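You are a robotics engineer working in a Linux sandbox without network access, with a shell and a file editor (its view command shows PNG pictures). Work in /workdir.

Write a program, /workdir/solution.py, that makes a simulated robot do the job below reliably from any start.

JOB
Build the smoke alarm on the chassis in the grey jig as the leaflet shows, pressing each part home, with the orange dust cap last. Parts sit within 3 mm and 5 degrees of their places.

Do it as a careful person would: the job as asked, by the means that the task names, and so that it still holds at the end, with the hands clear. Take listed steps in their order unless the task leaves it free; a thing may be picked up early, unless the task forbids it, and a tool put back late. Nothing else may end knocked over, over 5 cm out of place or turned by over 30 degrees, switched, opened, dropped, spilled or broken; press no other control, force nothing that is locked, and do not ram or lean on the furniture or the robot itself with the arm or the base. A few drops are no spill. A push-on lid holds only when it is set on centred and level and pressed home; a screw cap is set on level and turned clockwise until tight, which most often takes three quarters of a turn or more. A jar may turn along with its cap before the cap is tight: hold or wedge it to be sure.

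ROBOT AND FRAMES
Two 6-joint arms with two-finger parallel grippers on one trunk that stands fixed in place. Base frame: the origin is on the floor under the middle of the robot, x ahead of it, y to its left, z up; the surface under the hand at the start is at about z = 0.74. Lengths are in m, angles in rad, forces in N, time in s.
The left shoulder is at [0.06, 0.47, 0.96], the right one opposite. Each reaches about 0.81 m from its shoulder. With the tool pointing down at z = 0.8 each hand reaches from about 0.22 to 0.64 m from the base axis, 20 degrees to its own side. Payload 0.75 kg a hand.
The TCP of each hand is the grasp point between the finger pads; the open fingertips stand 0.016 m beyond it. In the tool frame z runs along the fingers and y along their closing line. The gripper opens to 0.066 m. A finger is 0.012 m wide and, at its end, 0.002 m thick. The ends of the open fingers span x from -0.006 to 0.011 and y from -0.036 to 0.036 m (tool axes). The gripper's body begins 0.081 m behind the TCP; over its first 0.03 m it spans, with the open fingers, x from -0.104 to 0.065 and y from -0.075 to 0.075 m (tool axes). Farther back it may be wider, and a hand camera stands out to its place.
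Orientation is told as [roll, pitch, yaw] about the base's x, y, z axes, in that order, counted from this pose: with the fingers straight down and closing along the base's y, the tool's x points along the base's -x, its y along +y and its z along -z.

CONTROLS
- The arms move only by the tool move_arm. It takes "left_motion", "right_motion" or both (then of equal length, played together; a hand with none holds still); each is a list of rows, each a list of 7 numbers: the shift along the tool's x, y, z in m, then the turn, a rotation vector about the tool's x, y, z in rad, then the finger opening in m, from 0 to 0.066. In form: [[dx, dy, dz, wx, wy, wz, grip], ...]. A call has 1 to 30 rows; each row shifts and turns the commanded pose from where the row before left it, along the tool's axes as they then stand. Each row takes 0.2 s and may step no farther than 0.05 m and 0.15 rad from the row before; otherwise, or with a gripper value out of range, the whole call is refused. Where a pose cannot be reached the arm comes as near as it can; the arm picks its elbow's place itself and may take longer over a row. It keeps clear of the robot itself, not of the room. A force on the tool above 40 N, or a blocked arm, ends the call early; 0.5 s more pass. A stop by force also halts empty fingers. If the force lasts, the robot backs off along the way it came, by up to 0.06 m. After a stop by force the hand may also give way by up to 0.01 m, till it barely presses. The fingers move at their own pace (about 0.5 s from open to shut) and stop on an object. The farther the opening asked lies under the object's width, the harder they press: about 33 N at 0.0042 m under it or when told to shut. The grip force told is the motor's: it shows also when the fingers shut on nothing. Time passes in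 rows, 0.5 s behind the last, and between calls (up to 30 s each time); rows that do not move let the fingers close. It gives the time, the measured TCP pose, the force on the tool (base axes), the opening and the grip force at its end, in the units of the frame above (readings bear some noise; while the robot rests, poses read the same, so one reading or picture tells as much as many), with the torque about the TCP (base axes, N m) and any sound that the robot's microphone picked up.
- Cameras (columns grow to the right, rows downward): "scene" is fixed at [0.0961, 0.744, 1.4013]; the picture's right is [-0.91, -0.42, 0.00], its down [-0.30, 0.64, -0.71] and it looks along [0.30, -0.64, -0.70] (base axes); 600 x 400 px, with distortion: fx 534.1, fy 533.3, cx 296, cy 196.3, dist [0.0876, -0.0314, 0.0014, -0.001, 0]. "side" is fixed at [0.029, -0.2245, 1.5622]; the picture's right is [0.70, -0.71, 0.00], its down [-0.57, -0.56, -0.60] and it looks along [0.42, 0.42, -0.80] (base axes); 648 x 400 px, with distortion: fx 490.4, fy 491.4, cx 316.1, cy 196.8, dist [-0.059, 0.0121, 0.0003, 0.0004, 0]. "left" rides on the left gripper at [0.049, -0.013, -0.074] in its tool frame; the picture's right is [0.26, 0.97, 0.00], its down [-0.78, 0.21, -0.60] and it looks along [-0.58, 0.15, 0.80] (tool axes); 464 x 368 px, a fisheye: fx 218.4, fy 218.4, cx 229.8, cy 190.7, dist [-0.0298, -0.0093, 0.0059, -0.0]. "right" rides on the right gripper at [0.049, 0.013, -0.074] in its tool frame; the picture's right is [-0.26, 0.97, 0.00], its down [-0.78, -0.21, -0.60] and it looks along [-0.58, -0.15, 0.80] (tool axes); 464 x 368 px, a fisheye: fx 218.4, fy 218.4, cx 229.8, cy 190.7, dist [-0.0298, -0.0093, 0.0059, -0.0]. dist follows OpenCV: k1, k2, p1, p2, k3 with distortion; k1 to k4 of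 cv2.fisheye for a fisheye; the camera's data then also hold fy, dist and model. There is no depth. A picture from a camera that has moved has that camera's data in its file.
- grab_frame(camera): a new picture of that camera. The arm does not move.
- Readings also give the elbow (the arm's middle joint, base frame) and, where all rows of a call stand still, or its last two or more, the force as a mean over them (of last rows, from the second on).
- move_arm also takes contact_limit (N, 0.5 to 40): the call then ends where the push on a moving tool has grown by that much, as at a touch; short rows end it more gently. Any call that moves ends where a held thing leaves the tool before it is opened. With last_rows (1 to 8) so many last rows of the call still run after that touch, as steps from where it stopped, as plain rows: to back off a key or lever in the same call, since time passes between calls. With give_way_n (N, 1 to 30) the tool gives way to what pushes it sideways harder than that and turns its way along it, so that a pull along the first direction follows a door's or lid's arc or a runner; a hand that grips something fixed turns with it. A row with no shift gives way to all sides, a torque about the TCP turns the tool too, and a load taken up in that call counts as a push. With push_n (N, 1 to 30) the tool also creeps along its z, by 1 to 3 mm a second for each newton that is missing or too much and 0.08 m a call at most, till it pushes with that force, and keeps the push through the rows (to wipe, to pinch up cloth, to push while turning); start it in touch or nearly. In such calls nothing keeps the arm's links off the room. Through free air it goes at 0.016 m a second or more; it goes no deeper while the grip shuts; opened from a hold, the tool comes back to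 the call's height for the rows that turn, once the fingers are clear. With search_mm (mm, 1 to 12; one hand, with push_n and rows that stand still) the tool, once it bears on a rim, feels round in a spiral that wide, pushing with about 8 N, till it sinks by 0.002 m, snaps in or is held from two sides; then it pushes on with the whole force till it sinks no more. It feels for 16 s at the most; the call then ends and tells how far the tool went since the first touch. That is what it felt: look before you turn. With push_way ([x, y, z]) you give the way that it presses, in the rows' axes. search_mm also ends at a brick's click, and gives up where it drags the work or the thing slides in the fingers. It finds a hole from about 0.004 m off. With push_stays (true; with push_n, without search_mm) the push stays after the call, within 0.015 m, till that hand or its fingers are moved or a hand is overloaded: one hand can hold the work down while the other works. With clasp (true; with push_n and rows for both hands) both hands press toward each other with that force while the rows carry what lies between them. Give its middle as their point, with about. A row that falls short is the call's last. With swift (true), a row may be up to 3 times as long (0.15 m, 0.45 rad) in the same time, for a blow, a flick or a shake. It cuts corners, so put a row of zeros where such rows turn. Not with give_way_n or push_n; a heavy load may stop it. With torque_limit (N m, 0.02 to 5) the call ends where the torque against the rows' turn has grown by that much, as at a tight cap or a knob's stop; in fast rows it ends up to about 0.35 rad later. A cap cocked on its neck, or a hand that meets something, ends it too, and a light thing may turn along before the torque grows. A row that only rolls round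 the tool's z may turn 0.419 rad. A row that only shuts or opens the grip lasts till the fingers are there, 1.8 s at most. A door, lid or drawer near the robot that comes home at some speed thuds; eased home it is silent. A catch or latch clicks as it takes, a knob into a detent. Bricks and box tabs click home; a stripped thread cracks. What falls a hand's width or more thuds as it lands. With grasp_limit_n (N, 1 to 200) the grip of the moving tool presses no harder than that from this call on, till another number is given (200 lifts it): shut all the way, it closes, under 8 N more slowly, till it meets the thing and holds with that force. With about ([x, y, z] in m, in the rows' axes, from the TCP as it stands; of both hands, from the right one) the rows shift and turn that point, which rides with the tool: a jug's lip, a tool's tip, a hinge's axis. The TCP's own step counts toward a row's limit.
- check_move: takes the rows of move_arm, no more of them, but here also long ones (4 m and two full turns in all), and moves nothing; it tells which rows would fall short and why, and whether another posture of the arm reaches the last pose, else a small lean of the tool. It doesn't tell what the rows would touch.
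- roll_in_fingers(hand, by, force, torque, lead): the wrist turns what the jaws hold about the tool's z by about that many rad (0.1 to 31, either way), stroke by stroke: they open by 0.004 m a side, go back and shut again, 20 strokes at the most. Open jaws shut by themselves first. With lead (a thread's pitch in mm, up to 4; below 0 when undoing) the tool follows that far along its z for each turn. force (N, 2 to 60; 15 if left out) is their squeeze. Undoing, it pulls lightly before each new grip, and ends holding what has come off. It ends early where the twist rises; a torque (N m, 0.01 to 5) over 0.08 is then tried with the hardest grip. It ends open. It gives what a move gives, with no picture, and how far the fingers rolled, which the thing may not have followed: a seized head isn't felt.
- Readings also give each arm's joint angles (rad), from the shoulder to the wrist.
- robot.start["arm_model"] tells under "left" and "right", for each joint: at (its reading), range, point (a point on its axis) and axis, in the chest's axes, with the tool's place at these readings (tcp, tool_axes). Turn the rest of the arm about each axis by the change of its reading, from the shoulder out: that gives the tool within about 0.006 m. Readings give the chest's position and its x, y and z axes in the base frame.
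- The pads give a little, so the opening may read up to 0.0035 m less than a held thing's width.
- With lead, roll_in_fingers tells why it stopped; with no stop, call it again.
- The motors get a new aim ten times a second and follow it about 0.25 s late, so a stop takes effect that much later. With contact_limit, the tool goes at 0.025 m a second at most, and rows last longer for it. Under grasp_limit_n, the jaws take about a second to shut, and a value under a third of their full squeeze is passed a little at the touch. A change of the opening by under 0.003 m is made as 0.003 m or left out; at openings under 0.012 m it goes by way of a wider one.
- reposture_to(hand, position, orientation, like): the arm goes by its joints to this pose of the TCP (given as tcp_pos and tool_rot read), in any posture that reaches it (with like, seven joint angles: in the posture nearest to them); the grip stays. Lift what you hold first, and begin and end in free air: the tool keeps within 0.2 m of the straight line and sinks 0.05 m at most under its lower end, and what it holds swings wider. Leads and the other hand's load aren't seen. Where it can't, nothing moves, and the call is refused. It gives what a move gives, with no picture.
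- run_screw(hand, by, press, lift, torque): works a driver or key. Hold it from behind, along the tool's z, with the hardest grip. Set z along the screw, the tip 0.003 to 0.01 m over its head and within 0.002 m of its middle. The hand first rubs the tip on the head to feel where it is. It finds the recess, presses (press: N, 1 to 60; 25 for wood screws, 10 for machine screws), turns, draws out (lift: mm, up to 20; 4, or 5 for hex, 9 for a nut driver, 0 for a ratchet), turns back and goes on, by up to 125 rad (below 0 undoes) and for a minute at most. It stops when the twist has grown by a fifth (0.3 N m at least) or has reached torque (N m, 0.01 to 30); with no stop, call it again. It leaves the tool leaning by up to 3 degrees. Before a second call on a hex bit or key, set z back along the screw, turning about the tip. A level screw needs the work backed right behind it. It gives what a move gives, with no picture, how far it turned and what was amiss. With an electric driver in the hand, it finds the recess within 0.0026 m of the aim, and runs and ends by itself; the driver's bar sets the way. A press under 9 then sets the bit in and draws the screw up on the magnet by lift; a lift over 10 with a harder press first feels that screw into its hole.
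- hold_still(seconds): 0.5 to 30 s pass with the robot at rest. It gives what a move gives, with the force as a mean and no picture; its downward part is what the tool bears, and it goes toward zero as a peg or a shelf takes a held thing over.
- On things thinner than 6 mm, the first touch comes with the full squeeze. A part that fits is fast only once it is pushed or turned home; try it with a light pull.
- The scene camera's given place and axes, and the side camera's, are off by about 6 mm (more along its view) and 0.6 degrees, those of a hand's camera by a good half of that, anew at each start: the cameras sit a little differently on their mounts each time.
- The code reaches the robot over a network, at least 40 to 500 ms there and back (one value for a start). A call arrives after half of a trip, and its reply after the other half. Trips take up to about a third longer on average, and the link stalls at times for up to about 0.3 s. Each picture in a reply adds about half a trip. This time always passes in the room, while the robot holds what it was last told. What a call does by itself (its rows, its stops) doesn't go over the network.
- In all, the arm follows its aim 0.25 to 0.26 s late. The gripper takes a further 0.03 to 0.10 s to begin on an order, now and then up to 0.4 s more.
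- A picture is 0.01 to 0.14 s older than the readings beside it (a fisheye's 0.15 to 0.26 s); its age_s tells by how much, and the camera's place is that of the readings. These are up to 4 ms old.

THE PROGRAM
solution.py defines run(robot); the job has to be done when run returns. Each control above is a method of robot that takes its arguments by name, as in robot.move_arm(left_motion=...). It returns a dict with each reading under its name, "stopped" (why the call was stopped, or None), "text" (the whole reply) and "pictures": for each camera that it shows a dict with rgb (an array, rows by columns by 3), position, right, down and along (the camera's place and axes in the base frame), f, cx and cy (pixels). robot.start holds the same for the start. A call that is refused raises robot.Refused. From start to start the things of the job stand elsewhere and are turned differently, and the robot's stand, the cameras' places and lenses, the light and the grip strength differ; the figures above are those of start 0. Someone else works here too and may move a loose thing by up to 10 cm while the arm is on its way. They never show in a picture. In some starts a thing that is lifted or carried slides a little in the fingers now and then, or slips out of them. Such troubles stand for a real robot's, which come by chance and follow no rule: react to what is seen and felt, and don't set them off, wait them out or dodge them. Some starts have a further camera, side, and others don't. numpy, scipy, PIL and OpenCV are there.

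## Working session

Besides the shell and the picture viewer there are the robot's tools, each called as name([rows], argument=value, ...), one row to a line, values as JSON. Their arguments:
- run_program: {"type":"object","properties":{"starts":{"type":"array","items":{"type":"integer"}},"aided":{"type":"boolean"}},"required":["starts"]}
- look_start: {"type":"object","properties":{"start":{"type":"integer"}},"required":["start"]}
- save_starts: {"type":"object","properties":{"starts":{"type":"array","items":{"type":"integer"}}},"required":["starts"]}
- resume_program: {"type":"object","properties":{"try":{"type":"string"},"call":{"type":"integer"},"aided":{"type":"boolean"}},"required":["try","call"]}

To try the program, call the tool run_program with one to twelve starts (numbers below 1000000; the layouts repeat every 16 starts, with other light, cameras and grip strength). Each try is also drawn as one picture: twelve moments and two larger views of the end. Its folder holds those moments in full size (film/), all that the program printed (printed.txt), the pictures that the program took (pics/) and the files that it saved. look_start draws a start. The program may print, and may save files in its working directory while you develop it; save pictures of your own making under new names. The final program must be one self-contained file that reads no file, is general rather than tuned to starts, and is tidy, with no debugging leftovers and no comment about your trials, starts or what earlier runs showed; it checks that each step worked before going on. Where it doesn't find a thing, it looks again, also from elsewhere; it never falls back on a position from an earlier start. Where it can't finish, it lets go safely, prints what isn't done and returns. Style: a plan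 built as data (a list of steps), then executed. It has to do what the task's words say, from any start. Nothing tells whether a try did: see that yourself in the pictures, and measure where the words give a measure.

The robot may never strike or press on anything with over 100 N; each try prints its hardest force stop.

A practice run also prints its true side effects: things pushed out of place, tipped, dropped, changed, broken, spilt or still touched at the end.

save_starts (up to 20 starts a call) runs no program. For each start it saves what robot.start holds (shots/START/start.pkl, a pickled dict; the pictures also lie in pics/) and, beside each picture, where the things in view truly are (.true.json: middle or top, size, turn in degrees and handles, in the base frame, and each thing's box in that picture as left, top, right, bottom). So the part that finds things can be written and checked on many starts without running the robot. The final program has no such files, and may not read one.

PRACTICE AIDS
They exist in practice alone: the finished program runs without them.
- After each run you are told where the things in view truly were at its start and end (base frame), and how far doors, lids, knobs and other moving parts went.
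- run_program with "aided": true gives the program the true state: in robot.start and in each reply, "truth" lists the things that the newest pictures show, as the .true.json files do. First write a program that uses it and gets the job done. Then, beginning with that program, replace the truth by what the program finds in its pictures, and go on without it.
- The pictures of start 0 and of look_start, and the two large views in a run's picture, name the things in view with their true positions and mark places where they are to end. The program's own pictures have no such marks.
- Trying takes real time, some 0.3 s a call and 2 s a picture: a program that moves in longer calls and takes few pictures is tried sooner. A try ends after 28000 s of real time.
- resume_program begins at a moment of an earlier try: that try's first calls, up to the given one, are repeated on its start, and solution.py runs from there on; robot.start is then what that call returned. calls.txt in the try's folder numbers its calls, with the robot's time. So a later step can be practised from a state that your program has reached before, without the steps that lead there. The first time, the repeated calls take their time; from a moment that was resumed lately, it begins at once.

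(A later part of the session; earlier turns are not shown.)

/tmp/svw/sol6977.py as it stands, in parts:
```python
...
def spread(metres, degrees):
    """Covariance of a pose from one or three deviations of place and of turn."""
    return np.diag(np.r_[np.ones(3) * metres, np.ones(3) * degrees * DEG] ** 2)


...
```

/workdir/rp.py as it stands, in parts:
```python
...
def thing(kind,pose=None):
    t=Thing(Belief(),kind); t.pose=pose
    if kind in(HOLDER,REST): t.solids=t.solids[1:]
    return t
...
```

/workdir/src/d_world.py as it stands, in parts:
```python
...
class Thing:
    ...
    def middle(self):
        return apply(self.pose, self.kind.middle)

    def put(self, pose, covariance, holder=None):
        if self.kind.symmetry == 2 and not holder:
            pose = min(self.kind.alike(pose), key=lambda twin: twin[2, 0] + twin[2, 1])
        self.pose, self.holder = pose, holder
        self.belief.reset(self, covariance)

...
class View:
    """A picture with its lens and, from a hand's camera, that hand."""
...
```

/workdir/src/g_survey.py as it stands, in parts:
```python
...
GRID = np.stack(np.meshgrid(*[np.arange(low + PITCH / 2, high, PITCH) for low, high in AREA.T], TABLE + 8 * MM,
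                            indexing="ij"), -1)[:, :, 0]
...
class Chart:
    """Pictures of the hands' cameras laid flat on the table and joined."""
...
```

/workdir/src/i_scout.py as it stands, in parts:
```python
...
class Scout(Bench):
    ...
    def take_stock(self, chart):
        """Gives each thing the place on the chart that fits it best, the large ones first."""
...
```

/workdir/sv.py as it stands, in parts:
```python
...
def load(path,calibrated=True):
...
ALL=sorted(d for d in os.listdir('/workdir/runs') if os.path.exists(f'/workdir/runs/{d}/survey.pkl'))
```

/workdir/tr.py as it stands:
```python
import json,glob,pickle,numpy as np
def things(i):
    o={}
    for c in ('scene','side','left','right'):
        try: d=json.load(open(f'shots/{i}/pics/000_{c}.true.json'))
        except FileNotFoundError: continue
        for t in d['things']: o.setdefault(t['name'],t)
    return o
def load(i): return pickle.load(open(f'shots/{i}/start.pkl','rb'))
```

```bash
cd /workdir; cat > t42.py <<'E'
from sv import *
import tr
for path in [p for p in ALL if p>='016']:
    job,views,ex,D=load(path); ch=Chart(views); job.base.put(D['base'],spread(.0003,.1))
    first=GRID[(ch.bare&(GRID[...,0]>.15)).argmax(0),0,0]; sel=np.abs(GRID[0,:,1]-job.base.middle[1])<.3
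    print(path,job.base.middle[0].round(2),np.percentile(first[sel],[0,5,20,50]).round(3))
E
python t42.py; cat > t43.py <<'E'
from sv import *
import tr
path=sys.argv[1]; job,views,ex,D=load(path); job.base.put(D['base'],spread(.0003,.1)); o=View.recognise
def rec(s,thing,place,*a):
    f=o(s,thing,place,*a)
    if thing.name.split()[-1] in sys.argv[2:]: print(thing.name,(place[:2]*1e3).round(),'e%.2f c%.2f o%.2f h%.2f'%(f.edges,f.colour,f.outline,f.hue))
    return f
View.recognise=rec; oc=Chart.candidates
def cand(s,kind,*a):
    r=oc(s,kind,*a)
    if kind.name.split()[-1] in sys.argv[2:]: print([round(x[0],2) for x in r])
    return r
Chart.candidates=cand
job.take_stock(Chart(views))
E
python t43.py 016_start19 pipe > o1.txt & python t43.py 021_start20 sensor horn >o2.txt; wait; cat o1.txt o2.txt; python t43.py 021_start29 plunger
```

```text
016_start17 0.47 [0.187 0.193 0.195 0.195]
016_start19 0.52 [0.203 0.247 0.249 0.249]
016_start20 0.52 [0.237 0.245 0.247 0.247]
016_start27 0.47 [0.187 0.193 0.195 0.195]
016_start29 0.52 [0.211 0.247 0.249 0.251]
016_start31 0.47 [0.189 0.195 0.197 0.197]
021_start17 0.47 [0.187 0.191 0.193 0.195]
021_start19 0.52 [0.205 0.245 0.247 0.249]
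021_start20 0.52 [0.239 0.245 0.247 0.249]
021_start27 0.47 [0.187 0.191 0.191 0.193]
021_start29 0.52 [0.203 0.249 0.249 0.251]
021_start31 0.47 [0.189 0.197 0.197 0.199]
[0.5, 0.47, 0.46]
light pipe [637. 157.] e0.82 c0.57 o0.52 h0.51
light pipe [637. 157.] e0.91 c0.67 o0.60 h0.71
light pipe [713.  91.] e0.91 c0.54 o0.64 h0.45
light pipe [713.  91.] e0.96 c0.73 o0.64 h0.67
light pipe [329. 497.] e0.96 c0.92 o0.74 h0.96
[0.9, 0.88, 0.46]
yellow sensor [ 409. -129.] e0.93 c0.94 o0.85 h0.99
yellow sensor [ 409. -129.] e0.95 c0.89 o0.90 h0.94
yellow sensor [555.  59.] e0.80 c0.92 o0.81 h0.99
yellow sensor [555.  59.] e0.89 c0.98 o0.90 h0.98
yellow sensor [565. 299.] e0.80 c0.79 o0.40 h0.93
yellow sensor [565. 299.] e0.55 c0.70 o0.36 h0.94
[0.86, 0.41, 0.4]
horn [ 409. -127.] e0.79 c0.83 o0.76 h0.93
horn [ 409. -127.] e0.80 c0.84 o0.90 h0.88
horn [563. 299.] e0.78 c0.82 o0.47 h0.90
horn [563. 299.] e0.70 c0.89 o0.45 h0.95
horn [611. 287.] e0.87 c0.86 o0.70 h0.75
horn [611. 287.] e0.97 c0.96 o0.42 h0.92
[0.55, 0.53, 0.52]
test plunger [417. 305.] e0.86 c0.92 o0.81 h0.74
test plunger [417. 305.] e0.82 c0.89 o0.66 h0.85
test plunger [541. 477.] e0.92 c0.91 o0.73 h0.95
test plunger [541. 477.] e0.81 c0.94 o0.76 h0.99
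test plunger [477. 481.] e0.89 c0.88 o0.63 h0.89
test plunger [477. 481.] e0.94 c0.88 o0.54 h0.81
```

```bash
cd /workdir && ls && wc -l src/*.py && cat build.py
```

```text
build.py
cal.py
cam.py
dev.py
ex1.py
ex2.py
ex3.py
ex4.py
explore_base.py
fT.pkl
ffit.py
ffit2.py
fits
fp.json
fz.py
geo.py
kin.py
lay.py
models0.py
models1.py
mont.py
o1.txt
o2.txt
obs.pkl
obs.py
par_board.json
par_chassis.json
par_cover.json
pics
pv.py
ren.py
rp.py
runs
sheet.py
shots
show.py
solution.py
src
start0
sv.py
t1.py
t10.py
t11.py
t12.py
t13.py
t14.py
t15.py
t16.py
t17.py
t18.py
t19.py
t2.py
t20.py
t20.sh
t21.py
t22.py
t23.py
t24.py
t25.py
t26.py
t27.py
t28.py
t29.py
t3.py
t30.py
t31.py
t32.py
t33.py
t34.py
t35.py
t36.py
t37.py
t38.py
t39.py
t4.py
t40.py
t41.py
t42.py
t43.py
t5.py
t6.py
t7.py
t8.py
t9.py
tg.sh
tq.sh
tr.py
trace.txt
v
x0.py
x1.py
x2.py
x3.py
x4.py
x5.py
x6.py
   152 src/a_geometry.py
   421 src/b_vision.py
   178 src/c_models.py
   219 src/d_world.py
   257 src/e_hand.py
   154 src/f_planner.py
   118 src/g_survey.py
    93 src/h_bench.py
   160 src/i_scout.py
   363 src/j_fitter.py
  2115 total
"python build.py [final | experiment.py]"
import glob,sys,re
final=sys.argv[1:]==['final']
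out=[]
for f in sorted(glob.glob('/workdir/src/?_*.py')):
    L=[l for l in open(f) if not(l.startswith('from ') and l.rstrip().endswith('# dev')) and not(final and l.rstrip().endswith('# dev'))]
    out.append(''.join(L).strip('\n'))
if not final:
    out.append(open('/workdir/dev.py').read())
    for f in sys.argv[1:]: out.append(open(f).read())
open('/workdir/solution.py','w').write('\n\n\n'.join(out).rstrip('\n')+'\n')
```

```bash
cd /workdir && cat src/i_scout.py
```

```text
from h_bench import *  # dev

# ---------------------------------------------------------------- finding things

SWEEP = [(0.32, 0.36), (0.56, 0.36), (0.56, 0.12), (0.32, 0.12), (0.32, -0.34), (0.56, -0.34), (0.56, -0.11), (0.32, -0.11)]


class Scout(Bench):
    def sweep(self, points, distance):
        """Pictures from above the points, each taken by the hand of its side."""
        views = []
        for x, y in points:
            with contextlib.suppress(Setback):
                views.append(self.look_at(np.array([x, y, TABLE]), distance, [self.hands[int(y < 0)]]))
        if not views:
            raise Setback("the hands could not look about")
        return views

    def survey(self):
        """Measures the fingers and the arms' errors, and finds everything on the table."""
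        for hand in self.hands:
            self.park(hand)
            hand.find_fingers(hand.look())
            for opening in (0.04, 0.02, OPEN):
                hand.set_grip(opening)
                hand.look().observe(hand.fingers, least=0.3)
        views = self.sweep(SWEEP, 0.2)
        chart = Chart(views)
        self.ground = unknown_heights(chart.bare)
        self.explained = chart.bare
        if not any(self.find_chassis(place) for _, place in chart.candidates(CHASSIS, self.ground[::2, ::2] < TABLE + 0.1, 3)):
            raise Setback("the chassis was not found")
        for hand in sorted(self.hands, key=lambda hand: hand in self.parked):
            self.calibrate(hand)
        trace_survey(self, views)  # dev
        self.take_stock(Chart(views))

    def find_chassis(self, place):
        self.base.pose = None
        view = self.look_at(place, 0.16)
        fit = view.recognise(self.base, place, [], 0.05)
        if fit.score > 0.55:
            view.adopt(self.base, fit)
            self.base.rest_on([TABLE], np.inf)
            self.explain([self.base])
        return fit.score > 0.55

    def calibrate(self, hand):
        """Views of the chassis from several sides tell how far the arm is from its readings."""
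        lines, good = [], 0
        for distance in (0.15, 0.11, 0.08, 0.11, 0.13, 0.09):
            view = self.look_at(self.base.middle, distance, [hand], lines)
            lines.append(view.sight(self.base.middle))
            good += view.observe(self.base, least=0.55)
            if good == 4:
                return
        raise Setback(f"the {hand.side} hand's camera did not make out the chassis")

    def odds(self):
        """Where a part may lie: on the table about the chassis, and not on what stands tall."""
        far = np.maximum(norm(GRID - self.base.middle) - 0.35, 0)
        edge = np.median(GRID[(self.open_table & (GRID[..., 0] > 0.17)).argmax(0), 0, 0])
        return np.exp(-(far / 0.15) ** 2) * (self.ground[::2, ::2] < TABLE + 0.065) * (GRID[..., 0] > edge + 0.008)

    def support(self, kind, place):
        """The height of what a part of that kind would lie on."""
        under = [thing for thing in self.standing() if thing.fitted or thing not in self.parts]
        offsets = np.random.default_rng(0).normal(0, 0.45 * kind.radius, (200, 2))
        return np.percentile(Relief(bare_table(), under).height(place[:2] + offsets, 0), 60)

    def take_stock(self, chart):
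        """Gives each thing the place on the chart that fits it best, the large ones first."""
        self.open_table = self.explained = chart.bare
        self.explain([self.base])
        odds = self.odds()
        for fixture in self.fixtures:
            score, pose = chart.fixture(fixture.kind, odds * ~footprints(self.standing(), 0))
            trace("fixture", fixture.name, score, pose[:2, 3] / MM, np.arctan2(pose[1, 0], pose[0, 0]) / DEG)  # dev
            if score > (0.35 if fixture.kind is HOLDER else 0.48):
                fixture.put(pose, spread(2 * MM, 1))
        for least in (0.22, 0.06):
            for part in sorted((part for part in self.parts if part.pose is None), key=lambda part: -part.kind.radius):
                taken = footprints([thing for thing in self.standing() if thing not in self.fixtures], 0.004)
                found = [(score * fit.proof, view, fit)
                         for score, place in chart.candidates(part.kind, odds * ~taken, 3)
                         for view in chart.views_of(place)[:2]
                         for fit in [view.recognise(part, place, self.near(place), 0.012, self.support(part.kind, place))]]
                score, view, fit = max(found, key=lambda option: option[0], default=(0, None, None))
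                if score > least:
                    view.adopt(part, fit)
                    part.rest_on([self.support(part.kind, part.middle)], np.inf)
                    trace("stock", part.name, score, part.middle / MM)  # dev
        self.explain(self.standing())

    def examine(self, part, place):
        """Takes the part's pose about a place, from two sides; tells whether it is there."""
        kind, distance = part.kind, 0.035 + 0.8 * part.kind.radius
        view = self.look_at(place, distance + 0.015)
        others = [thing for thing in self.near(place) if thing.identified or thing not in self.parts
                  or norm(thing.middle - place) > 0.012]
        self.observe_alarm(view, place)
        support = self.support(kind, place)
        fit = view.recognise(part, place, others, 0.025, support)
        if part.identified and part.pose is not None:
            followed = view.match(part, others)
            fit = followed if followed.proof > fit.proof - 0.05 else fit
        if fit.proof < 0.25 or fit.outline < 0.5:
            return False
        place = apply(view.camera @ fit.pose, kind.middle)
        for rival in self.parts:
            if not (part.identified or rival.identified or rival is part) and abs(np.log(rival.kind.radius / kind.radius)) < 0.16:
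                rival_fit = view.recognise(rival, place, others, 0.003, support)
                if rival_fit.proof > fit.proof + 0.02 and rival_fit.outline > 0.6:
                    if rival_fit.proof > 0.48:
                        part.pose = None if rival.pose is None else kind.resting(kind.rests[0], 0, rival.middle)
                        view.adopt(rival, rival_fit)
                    trace("RIVAL", part.name, fit.proof, rival.name, rival_fit.proof)  # dev
                    return False
        view.adopt(part, fit)
        view = self.look_at(part.middle, distance, [view.hand], [view.sight(part.middle)])
        self.observe_alarm(view, part.middle)
        if not view.observe(part, others):
            return False
        holder = self.things[HOLDER]
        beside = holder.pose is None or Relief(bare_table(), [holder]).height(part.middle, 12) > TABLE
        if kind.slender:
            part.rest_on([], 25)
        if support < TABLE + 0.016:
            part.rest_on([TABLE, TABLE + 6 * MM][:1 + beside])
        part.identified = True
        self.explain([part], 0.024)
        self.open_table = self.open_table | footprints([part], 0.014)
        trace_truth(self, part)  # dev
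        return True

    def observe_alarm(self, view, place):
        """Refines the poses of the chassis and of the large parts on it, if the picture is of that place."""
        if norm(place - self.base.middle) < 0.07:
            covered = self.things[COVER].fitted
            for thing in (self.base, self.things[COVER if covered else BOARD]):
                if thing is self.base or thing.fitted:
                    view.observe(thing, self.near(self.base.middle, 0.03), least=0.4)

    def find(self, part):
        """Looks for the part where it was, then round that place, then all over the table."""
        last = self.base.middle if part.pose is None else part.middle
        if any(part.pose is not None and self.examine(part, part.middle) for _ in range(2)):
            return
        part.pose = None
        around = last[:2] + 0.06 * np.array([(-1, 0), (0.5, 0.87), (0.5, -0.87)])
        for points, distance in ((around, 0.16), (SWEEP, 0.2), (np.add(SWEEP, (0.04, -0.06)), 0.15)):
            chart = Chart(self.sweep(points, distance))
            others = [thing for thing in self.standing() if thing not in self.fixtures]
            odds = self.odds() * (1 - 0.4 * footprints(others, 0.004))
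            for score, place in chart.candidates(part.kind, odds, 3):
                trace("search", part.name, score, place / MM)  # dev
                if score > 0.3 and self.examine(part, place):
                    return
                part.pose = None
        raise Setback(f"the {part.name} was not found")
```

```bash
cd /workdir && cat src/j_fitter.py
```

```text
from i_scout import *  # dev

# ---------------------------------------------------------------- the plan


@dataclass
class Step:
    """One part to fit, with its lengths in mm and its forces in N.

    The seat is in the carrier's frame. The part meets its socket `travel` above the seat and is above
    all that it goes over from `clear` on. It is pushed in while it is held, with one force after another.
    If that does not bring it home, it is pressed at `top`, by fingertips `straddle` apart.
    """
    kind: Kind
    carrier: Kind
    seat: tuple
    travel: float
    clear: float
    pushes: tuple
    top: tuple = ()
    straddle: float = 0
    snaps: bool = True
    lying: bool = False

    def __post_init__(self):
        self.seat = frame(rx(-np.pi / 2 * self.lying), np.array(self.seat) * MM)
        self.travel, self.clear, self.straddle = self.travel * MM, self.clear * MM, self.straddle * MM
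        self.top = np.array(self.top) * MM
        self.lean = (23 if self.pushes is FIRM else 45) * DEG


LIGHT, FIRM = (8,), (12, 22)
PLAN = [
    Step(BOARD, CHASSIS, (0, 0, 20.5), travel=6, clear=9, pushes=(), top=(0, 0, 5.5)),
    Step(SENSOR, BOARD, (0, -6.8, 1.6), travel=4, clear=4, pushes=FIRM, top=(0, 0, 16)),
    Step(EMITTER, BOARD, (0, 6.8, 1.6), travel=4, clear=14, pushes=FIRM, top=(0, 0, 16)),
    Step(CELL, BOARD, (-30.5, 0, 10.7), travel=9, clear=12, pushes=FIRM, top=(0, -8, 0), lying=True),
    Step(HORN, BOARD, (30.6, 0, 1.6), travel=4, clear=4, pushes=FIRM, top=(0, 0, 14)),
    Step(CHAMBER, BOARD, (0, 0, 1.6), travel=3, clear=17, pushes=FIRM, top=(0, 0, 25.7)),
    Step(SCREEN, CHAMBER, (0, 0, 2.2), travel=23, clear=24, pushes=LIGHT, top=(0, 0, 19), straddle=34.5, snaps=False),
    Step(PIPE, CHASSIS, (19.55, -33.85, 16.8), travel=12.4, clear=13, pushes=LIGHT, snaps=False),
    Step(PLUNGER, CHASSIS, (-19.55, -33.85, 16.8), travel=12.4, clear=13, pushes=LIGHT, snaps=False),
    Step(COVER, CHASSIS, (0, 0, 17.4), travel=6.5, clear=33, pushes=LIGHT, top=(0, 0, 49)),
    Step(CAP, COVER, (0, 0, 30), travel=19, clear=19, pushes=LIGHT, top=(0, 0, 20.8)),
]

# ---------------------------------------------------------------- taking parts and fitting them

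SLIDE = spread([MM, 0.15 * MM, MM], [1, 4, 1])
AIMS = np.array([(0, 0), (0, 0), (1.2, 0), (-1.2, 0), (0, 1), (0, -1), (2.2, 0), (-2.2, 0)]) * MM


class Fitter(Scout):
    def __init__(self, robot):
        super().__init__(robot, [step.kind for step in PLAN])
        self.shunned, self.presses, self.misses = [], 0, 0

    def seat(self, step):
        return self.things[step.carrier].pose @ step.seat

    def offset(self, step):
        """The part's shift from its seat in the base's axes, and the angle between them."""
        pose, seat = self.things[step.kind].world_pose(), self.seat(step)
        angle = norm(logm(step.kind.alike(pose)[:, :3, :3] @ seat[:3, :3].T)).min()
        return pose[:3, 3] - seat[:3, 3], angle_between(pose[:3, 2], seat[:3, 2]) if step.kind.round else angle

    def sits(self, step, high, aside=2.8 * MM):
        """Whether the part is in its socket, at most that high over its seat."""
        shift, angle = self.offset(step)
        level = angle * min(step.kind.radius, 0.04) < high or step.kind.slender and angle < 20 * DEG
        return norm(shift[:2]) < aside and -6 * MM < shift[2] < high and level

    def heard_snap(self):
        return any(hand.snapped for hand in self.hands)

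    # Taking and setting down

    def pick(self, part, transfer):
        hand, pinch = transfer.hand, transfer.pinch

        def aim(height=0.0):
            return raised(part.pose @ transfer.grasp, height)

        def watch():
            if not hand.look().observe(part, self.near(part.middle)):
                raise Setback(f"the {part.name} is not where it was")

        hand.grip = pinch.opening
        top = apply(part.pose, part.kind.points)[:, 2].max() - aim()[2, 3]
        self.travel(hand, aim(top + 0.025))
        watch()
        hand.go(aim(top + 0.008), stride=0.006, still=2)
        watch()
        self.shunned.append(aim())
        hand.lower(lambda: aim(0.005), 1.5 * MM, radius=0.015)
        hand.look().observe(part, self.near(part.middle))
        hand.lower(aim, 0.8 * MM, radius=0.015)
        hand.set_grip(0, grasp_limit_n=pinch.squeeze)
        trace("gripped", hand.gap / MM, "hand in part", (inv(part.pose) @ hand.pose())[:3, 3] / MM, (aim()[:3, 3] - hand.pose()[:3, 3]) / MM, "lean", lean_of(hand.pose()) / DEG)  # dev
        hand.pinch = pinch
        if not hand.grips():
            raise Setback(f"the fingers missed the {part.name}")
        hand.take(part)
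        hand.look().observe(part, self.near(hand.pose()[:3, 3]))
        hand.go(raised(hand.pose(), 0.03), stride=0.01)
        self.gauge(hand, hand.in_camera(SLIDE, MM))
        self.shunned.pop()

    def gauge(self, hand, leeway):
        """Measures how the part lies in the fingers."""
        part, view = hand.held, hand.look()
        hand.check_grip()
        for slide in leeway, hand.in_camera(12 * SLIDE, 4 * MM):
            fit = view.match(part, self.near(hand.pose()[:3, 3]), slide)
            if fit.edges >= 0.6 and fit.colour > 0.3:
                self.belief.widen(part, slide)
                view.accept(part, fit)
                trace("in hand", apply(hand.in_hand(), hand.pinch.point) / MM, hand.in_hand()[:3, 2], hand.gap / MM); trace_truth(self, part)  # dev
                return
        raise Setback(f"the {part.name} has turned in the fingers")

    def has_slid(self, hand, view):
        """Whether the picture suggests that the part has moved in the fingers."""
        part = hand.held
        hand.check_grip()
        fit = view.match(part, self.near(hand.pose()[:3, 3]), hand.in_camera(SLIDE, 2 * MM))
        before, after = (view.lens.project(apply(T, part.kind.points)) for T in (part.pose, fit.pose))
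        trace("SLID?", np.median(norm(after - before)), fit.edges)  # dev
        return np.median(norm(after - before)) > 2.5 or fit.edges < 0.4

    def gauge_again(self, hand):
        """Measures the part in the fingers over a plain patch of the table."""
        spots = self.free_spots(0.03)
        poses = frame(hand.pose()[:3, :3], spots + 0.045 * UP)
        sight = hand.pose()[:3, 3] - hand.camera()[:3, 3]
        poses[:, :2, 3] += sight[:2] / sight[2] * 0.053
        cost = posture_cost(hand, poses, self.relief(), OPEN) + 10 * norm(spots - hand.pose()[:3, 3])
        if np.isfinite(cost).any():
            self.travel(hand, poses[cost.argmin()])
        self.gauge(hand, hand.in_camera(2 * SLIDE, 3 * MM))

    def release(self, hand):
        """Opens as widely as there is room for, and lifts the fingers clear of the part."""
        part, relief, opening = hand.held, self.relief(), hand.pinch.opening
        while opening > hand.pinch.width + RELEASE and relief.clearance(hand.pose(), finger_cloud(opening), 3) < 0:
            opening -= 2 * MM
        hand.relax()
        hand.let_go(spread(MM, 2))
        hand.set_grip(opening)
        top = apply(part.pose, part.kind.points)[:, 2].max()
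        hand.go(raised(hand.pose(), max(top - hand.pose()[2, 3], 0) + 0.02), stride=0.008, free=False)

    def put_down(self, hand, stops):
        """Sets the held part down at the easiest of the stops."""
        stops = np.concatenate([hand.held.kind.alike(stop) for stop in stops])
        cost = posture_cost(hand, hand.pose_for(stops), self.relief(), hand.pinch.width + RELEASE)
        if not cost.min() < 50:
            raise Setback(f"there is no place for the {hand.held.name}")
        stop = stops[cost.argmin()]
        self.travel(hand, raised(hand.pose_for(stop), 0.02))
        with contextlib.suppress(Setback):
            if self.has_slid(hand, hand.look()):
                self.gauge(hand, hand.in_camera(2 * SLIDE, 3 * MM))
        hand.go(raised(hand.pose_for(stop), 0.007), stride=0.006, still=2)
        hand.lower(lambda: raised(hand.pose_for(stop), -3 * MM), 3 * MM, point=hand.in_hand()[:3, 3])
        self.release(hand)

    def free_spots(self, radius, without=None):
        """Places on the table near the chassis with nothing within the radius."""
        bare = cv2.erode(self.open_table.astype(np.uint8), disc(radius / PITCH / 2 + 2)) > 0
        spots = GRID[::6, ::6][bare[::6, ::6]]
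        spots = spots[(np.abs(spots - (0.42, self.base.middle[1], TABLE)) < (0.16, 0.24, 1)).all(1)]
        return spots[self.relief(without).height(spots, int(radius / MM)) < TABLE + MM]

    def stops(self, part, downs):
        """Poses on free patches of the table where the part could be taken anew."""
        kind, spots = part.kind, self.free_spots(part.kind.radius + 0.018, part)
        chosen = list(spots[np.argsort(norm(spots - (0.33, 0, TABLE)))[:1]])
        while 0 < len(chosen) < min(9, len(spots)):
            chosen.append(spots[norm(spots[:, None] - chosen).min(1).argmax()])
        return [kind.resting(np.array(down), yaw, spot) for spot in chosen for down in set(map(tuple, downs))
                for yaw in ([0] if kind.round and down[2] else np.arange(0, 360, 22.5) * DEG)]

    def fetch(self, step):
        """Picks the part up, and sets it down again at a stop if it cannot go in as it is held."""
        part = self.things[step.kind]
        down = part.nearest_rest()[0]
        stops = self.stops(part, [down, part.kind.rests[0], ON_BACK if down is ON_HEAD else STANDING])
        transfer = plan_transfer(self.hands, part, self.seat(step), step.lean, stops, self.relief(part), self.shunned)
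        if transfer is None:
            raise Setback(f"no hand can take the {part.name}")
        self.pick(part, transfer)
        if transfer.stop is not None:
            self.put_down(transfer.hand, [transfer.stop])

    # Fitting

    def insert(self, hand, step):
        """Lowers the held part into its socket and lets go; if it stays on the rim, lifts it for another try."""
        seats = step.kind.alike(self.seat(step))
        cost = fitting_cost(hand, hand.pose_for(seats), self.relief(), hand.pinch, step.lean)
        trace("fitting cost", cost.min(), "lean", lean_of(hand.pose_for(seats[cost.argmin()])) / DEG)  # dev
        if not cost.min() < 100:
            raise Setback(f"the {step.kind.name} cannot go in as it is held")
        spin = inv(self.seat(step)) @ seats[cost.argmin()]
        sight = hand.pose_for(seats[cost.argmin()]) @ inv(hand.fingers.pose)
        aside = rz(np.arctan2(sight[1, 2], sight[0, 2])) @ np.r_[AIMS[self.misses % len(AIMS)], 0]

        def aim(height):
            return shifted(hand.pose_for(self.seat(step) @ spin), aside + height * UP)

        def watch():
            self.observe_alarm(view := hand.look(), self.base.middle)
            hand.check_grip()
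            trace("OFFSET", self.offset(step)[0] / MM, self.offset(step)[1] / DEG, hand.snapped); trace_truth(self, hand.held)  # dev
            return view

        self.travel(hand, aim(step.clear + 0.024))
        if self.has_slid(hand, watch()):
            self.gauge_again(hand)
            self.travel(hand, aim(step.clear + 0.024))
            watch()
        hand.go(aim(step.clear + 0.01), stride=0.006, still=2)
        if self.has_slid(hand, watch()):
            self.gauge(hand, hand.in_camera(SLIDE, 3 * MM))
        trace("DESCEND", aside / MM)  # dev
        foot = hand.in_hand()[:3, 3]
        hand.lower(lambda: aim(-4 * MM), 0.5 * MM, step.travel + 5 * MM, foot, 0 if step.kind.round else step.kind.radius, watch)
        watch()
        if self.offset(step)[0][2] < step.travel + 2 * MM:
            for force in step.pushes:
                if not hand.snapped:
                    hand.press(force, foot)
            if self.has_slid(hand, watch()) and not hand.snapped:
                self.gauge(hand, hand.in_camera(0.1 * SLIDE, 3 * MM))
            trace("DEPTH", self.offset(step)[0] / MM, hand.snapped)  # dev
            if hand.snapped or self.offset(step)[0][2] < min(3 + 0.3 * self.misses, 5) * MM:
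                self.presses = 0
                return self.release(hand)
        self.misses += 1
        hand.relax()
        hand.go(raised(hand.pose(), step.clear + 0.015 - self.offset(step)[0][2]), stride=0.006, free=False)
        if self.misses % 2:
            self.gauge_again(hand)

    def press_home(self, step):
        """Presses on the part with the fingertips, harder and harder until it snaps or they slip."""
        part = self.things[step.kind]
        spin, lean = np.meshgrid(np.arange(0, 360, 15) * DEG, np.arange(-30, 31, 5) * DEG)
        poses = frame(rz(spin) @ ry(lean) @ DOWN, apply(part.pose, step.top) + 2 * MM * UP).reshape(-1, 4, 4)
        relief = self.relief(part)
        cost = np.array([posture_cost(hand, poses, relief, step.straddle) + 3 * (lean.ravel() / 0.3) ** 2
                         + 0.2 * norm(hand.solve(poses)[0] - hand.joints) for hand in self.hands])
        index, best = np.unravel_index(cost.argmin(), cost.shape)
        hand, R = self.hands[index], poses[best, :3, :3]
        corner = np.array([-4 * MM * np.clip(R[2, 0] / 0.1, -1, 1), 0, 0])

        def aim(height):
            top = step.kind.alike(part.pose) @ np.r_[step.top, 1]
            return frame(R, top[top[:, 2].argmax(), :3] + height * UP - R @ corner)

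        hand.grip = step.straddle
        self.presses += 1
        self.travel(hand, aim(0.022))
        self.observe_alarm(hand.look(), self.base.middle)
        hand.go(aim(0.008), stride=0.006, still=2)
        self.observe_alarm(hand.look(), self.base.middle)
        hand.lower(lambda: aim(-5 * MM), 0.8 * MM, 6 * MM, corner)
        touch = hand.pose()[:3, 3]
        trace("tip at", (touch - aim(0)[:3, 3]) / MM, "lean", lean_of(hand.pose()) / DEG)  # dev
        for force in (13, 20, 26, 32) if step.snaps else (10,):
            if not hand.snapped and norm((hand.pose()[:3, 3] - touch)[:2]) < 0.2 * step.kind.radius + MM:
                hand.press(force, corner)
                trace("tip at", (hand.pose()[:3, 3] - aim(0)[:3, 3]) / MM, hand.snapped)  # dev
        hand.relax()
        hand.go(raised(hand.pose(), 0.03), stride=0.01, free=False)

    def settle(self, step):
        """Notes the part as fitted; from now on it goes with its carrier."""
        part = self.things[step.kind]
        part.fitted = True
        part.tie(self.things[step.carrier], self.seat(step), spread([0.6 * MM, 0.6 * MM, 0.2 * MM], [0.2, 0.2, 1.5]))
        trace("DONE", step.kind.name, self.heard_snap()); trace_truth(self, part)  # dev

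    def recover(self):
        """Gets the hands clear, and sets down what one of them still holds."""
        for hand in self.hands:
            if hand in self.parked:
                continue
            hand.set_grip(hand.grip)
            if hand.held and not hand.grips():
                part = hand.held
                hand.let_go(spread(8 * MM, 20))
                part.pose = part.kind.resting(part.kind.rests[0], 0, part.middle, self.support(part.kind, part.middle))
            if not hand.held and hand.grip == 0 and hand.gap > 2 * MM:
                hand.set_grip(hand.gap + RELEASE)
            hand.go(raised(hand.pose(), max(TABLE + 0.07 - hand.pose()[2, 3], 0.01)), stride=0.01, free=False)
            if hand.held:
                self.put_down(hand, self.stops(hand.held, hand.held.kind.rests[:2]))

    def advance(self, step):
        """Makes the one move that the part's state calls for, and notes if that has brought it home."""
        part = self.things[step.kind]
        if part.holder:
            self.insert(part.holder, step)
        else:
            self.find(part)
            if not step.snaps and self.sits(step, 2.8 * MM):
                return self.settle(step)
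            if not self.sits(step, 7 * MM) or not (self.heard_snap() or step.top.size and self.presses < 2):
                for hand in self.hands:
                    hand.snapped = False
                return self.fetch(step)
            if not self.heard_snap():
                self.press_home(step)
        if self.heard_snap() and not part.holder and self.sits(step, 7 * MM, 4 * MM):
            self.settle(step)

    def fit(self, step):
        self.shunned, self.presses, self.misses = [], 0, 0
        for hand in self.hands:
            hand.snapped = False
        self.persist(lambda: self.advance(step), lambda: self.things[step.kind].fitted, 20)

    def persist(self, move, done, tries):
        """Repeats a move until it has done its work, recovering from each setback."""
        reason = "it took too many moves"
        for _ in range(tries):
            try:
                move()
            except (Setback, np.linalg.LinAlgError, cv2.error) as setback:
                reason = setback
                trace("SETBACK", setback, "" if isinstance(setback, Setback) else traceback.format_exc())  # dev
                with contextlib.suppress(Setback):
                    self.recover()
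            if done():
                return
        raise Setback(reason)

    def withdraw(self):
        """Leaves the hands empty and clear."""
        with contextlib.suppress(Setback):
            if any(hand.held for hand in self.hands):
                self.recover()
        for hand in self.hands:
            with contextlib.suppress(Setback):
                if hand.held:
                    self.release(hand)
                self.park(hand)


def run(robot):
    robot = Spy(robot)  # dev
    fitter = Fitter(robot)
    try:
        fitter.persist(fitter.survey, lambda: fitter.open_table is not None, 3)
        fitter.fit = dev_fit(fitter); PLAN[:] = dev_plan(fitter, PLAN)  # dev
        for step in PLAN:
            fitter.fit(step)
    except Setback as reason:
        print(f"Stopped, because {reason}. Not fitted:", ", ".join(p.name for p in fitter.parts if not p.fitted))
    fitter.withdraw()
    trace_end()  # dev
```

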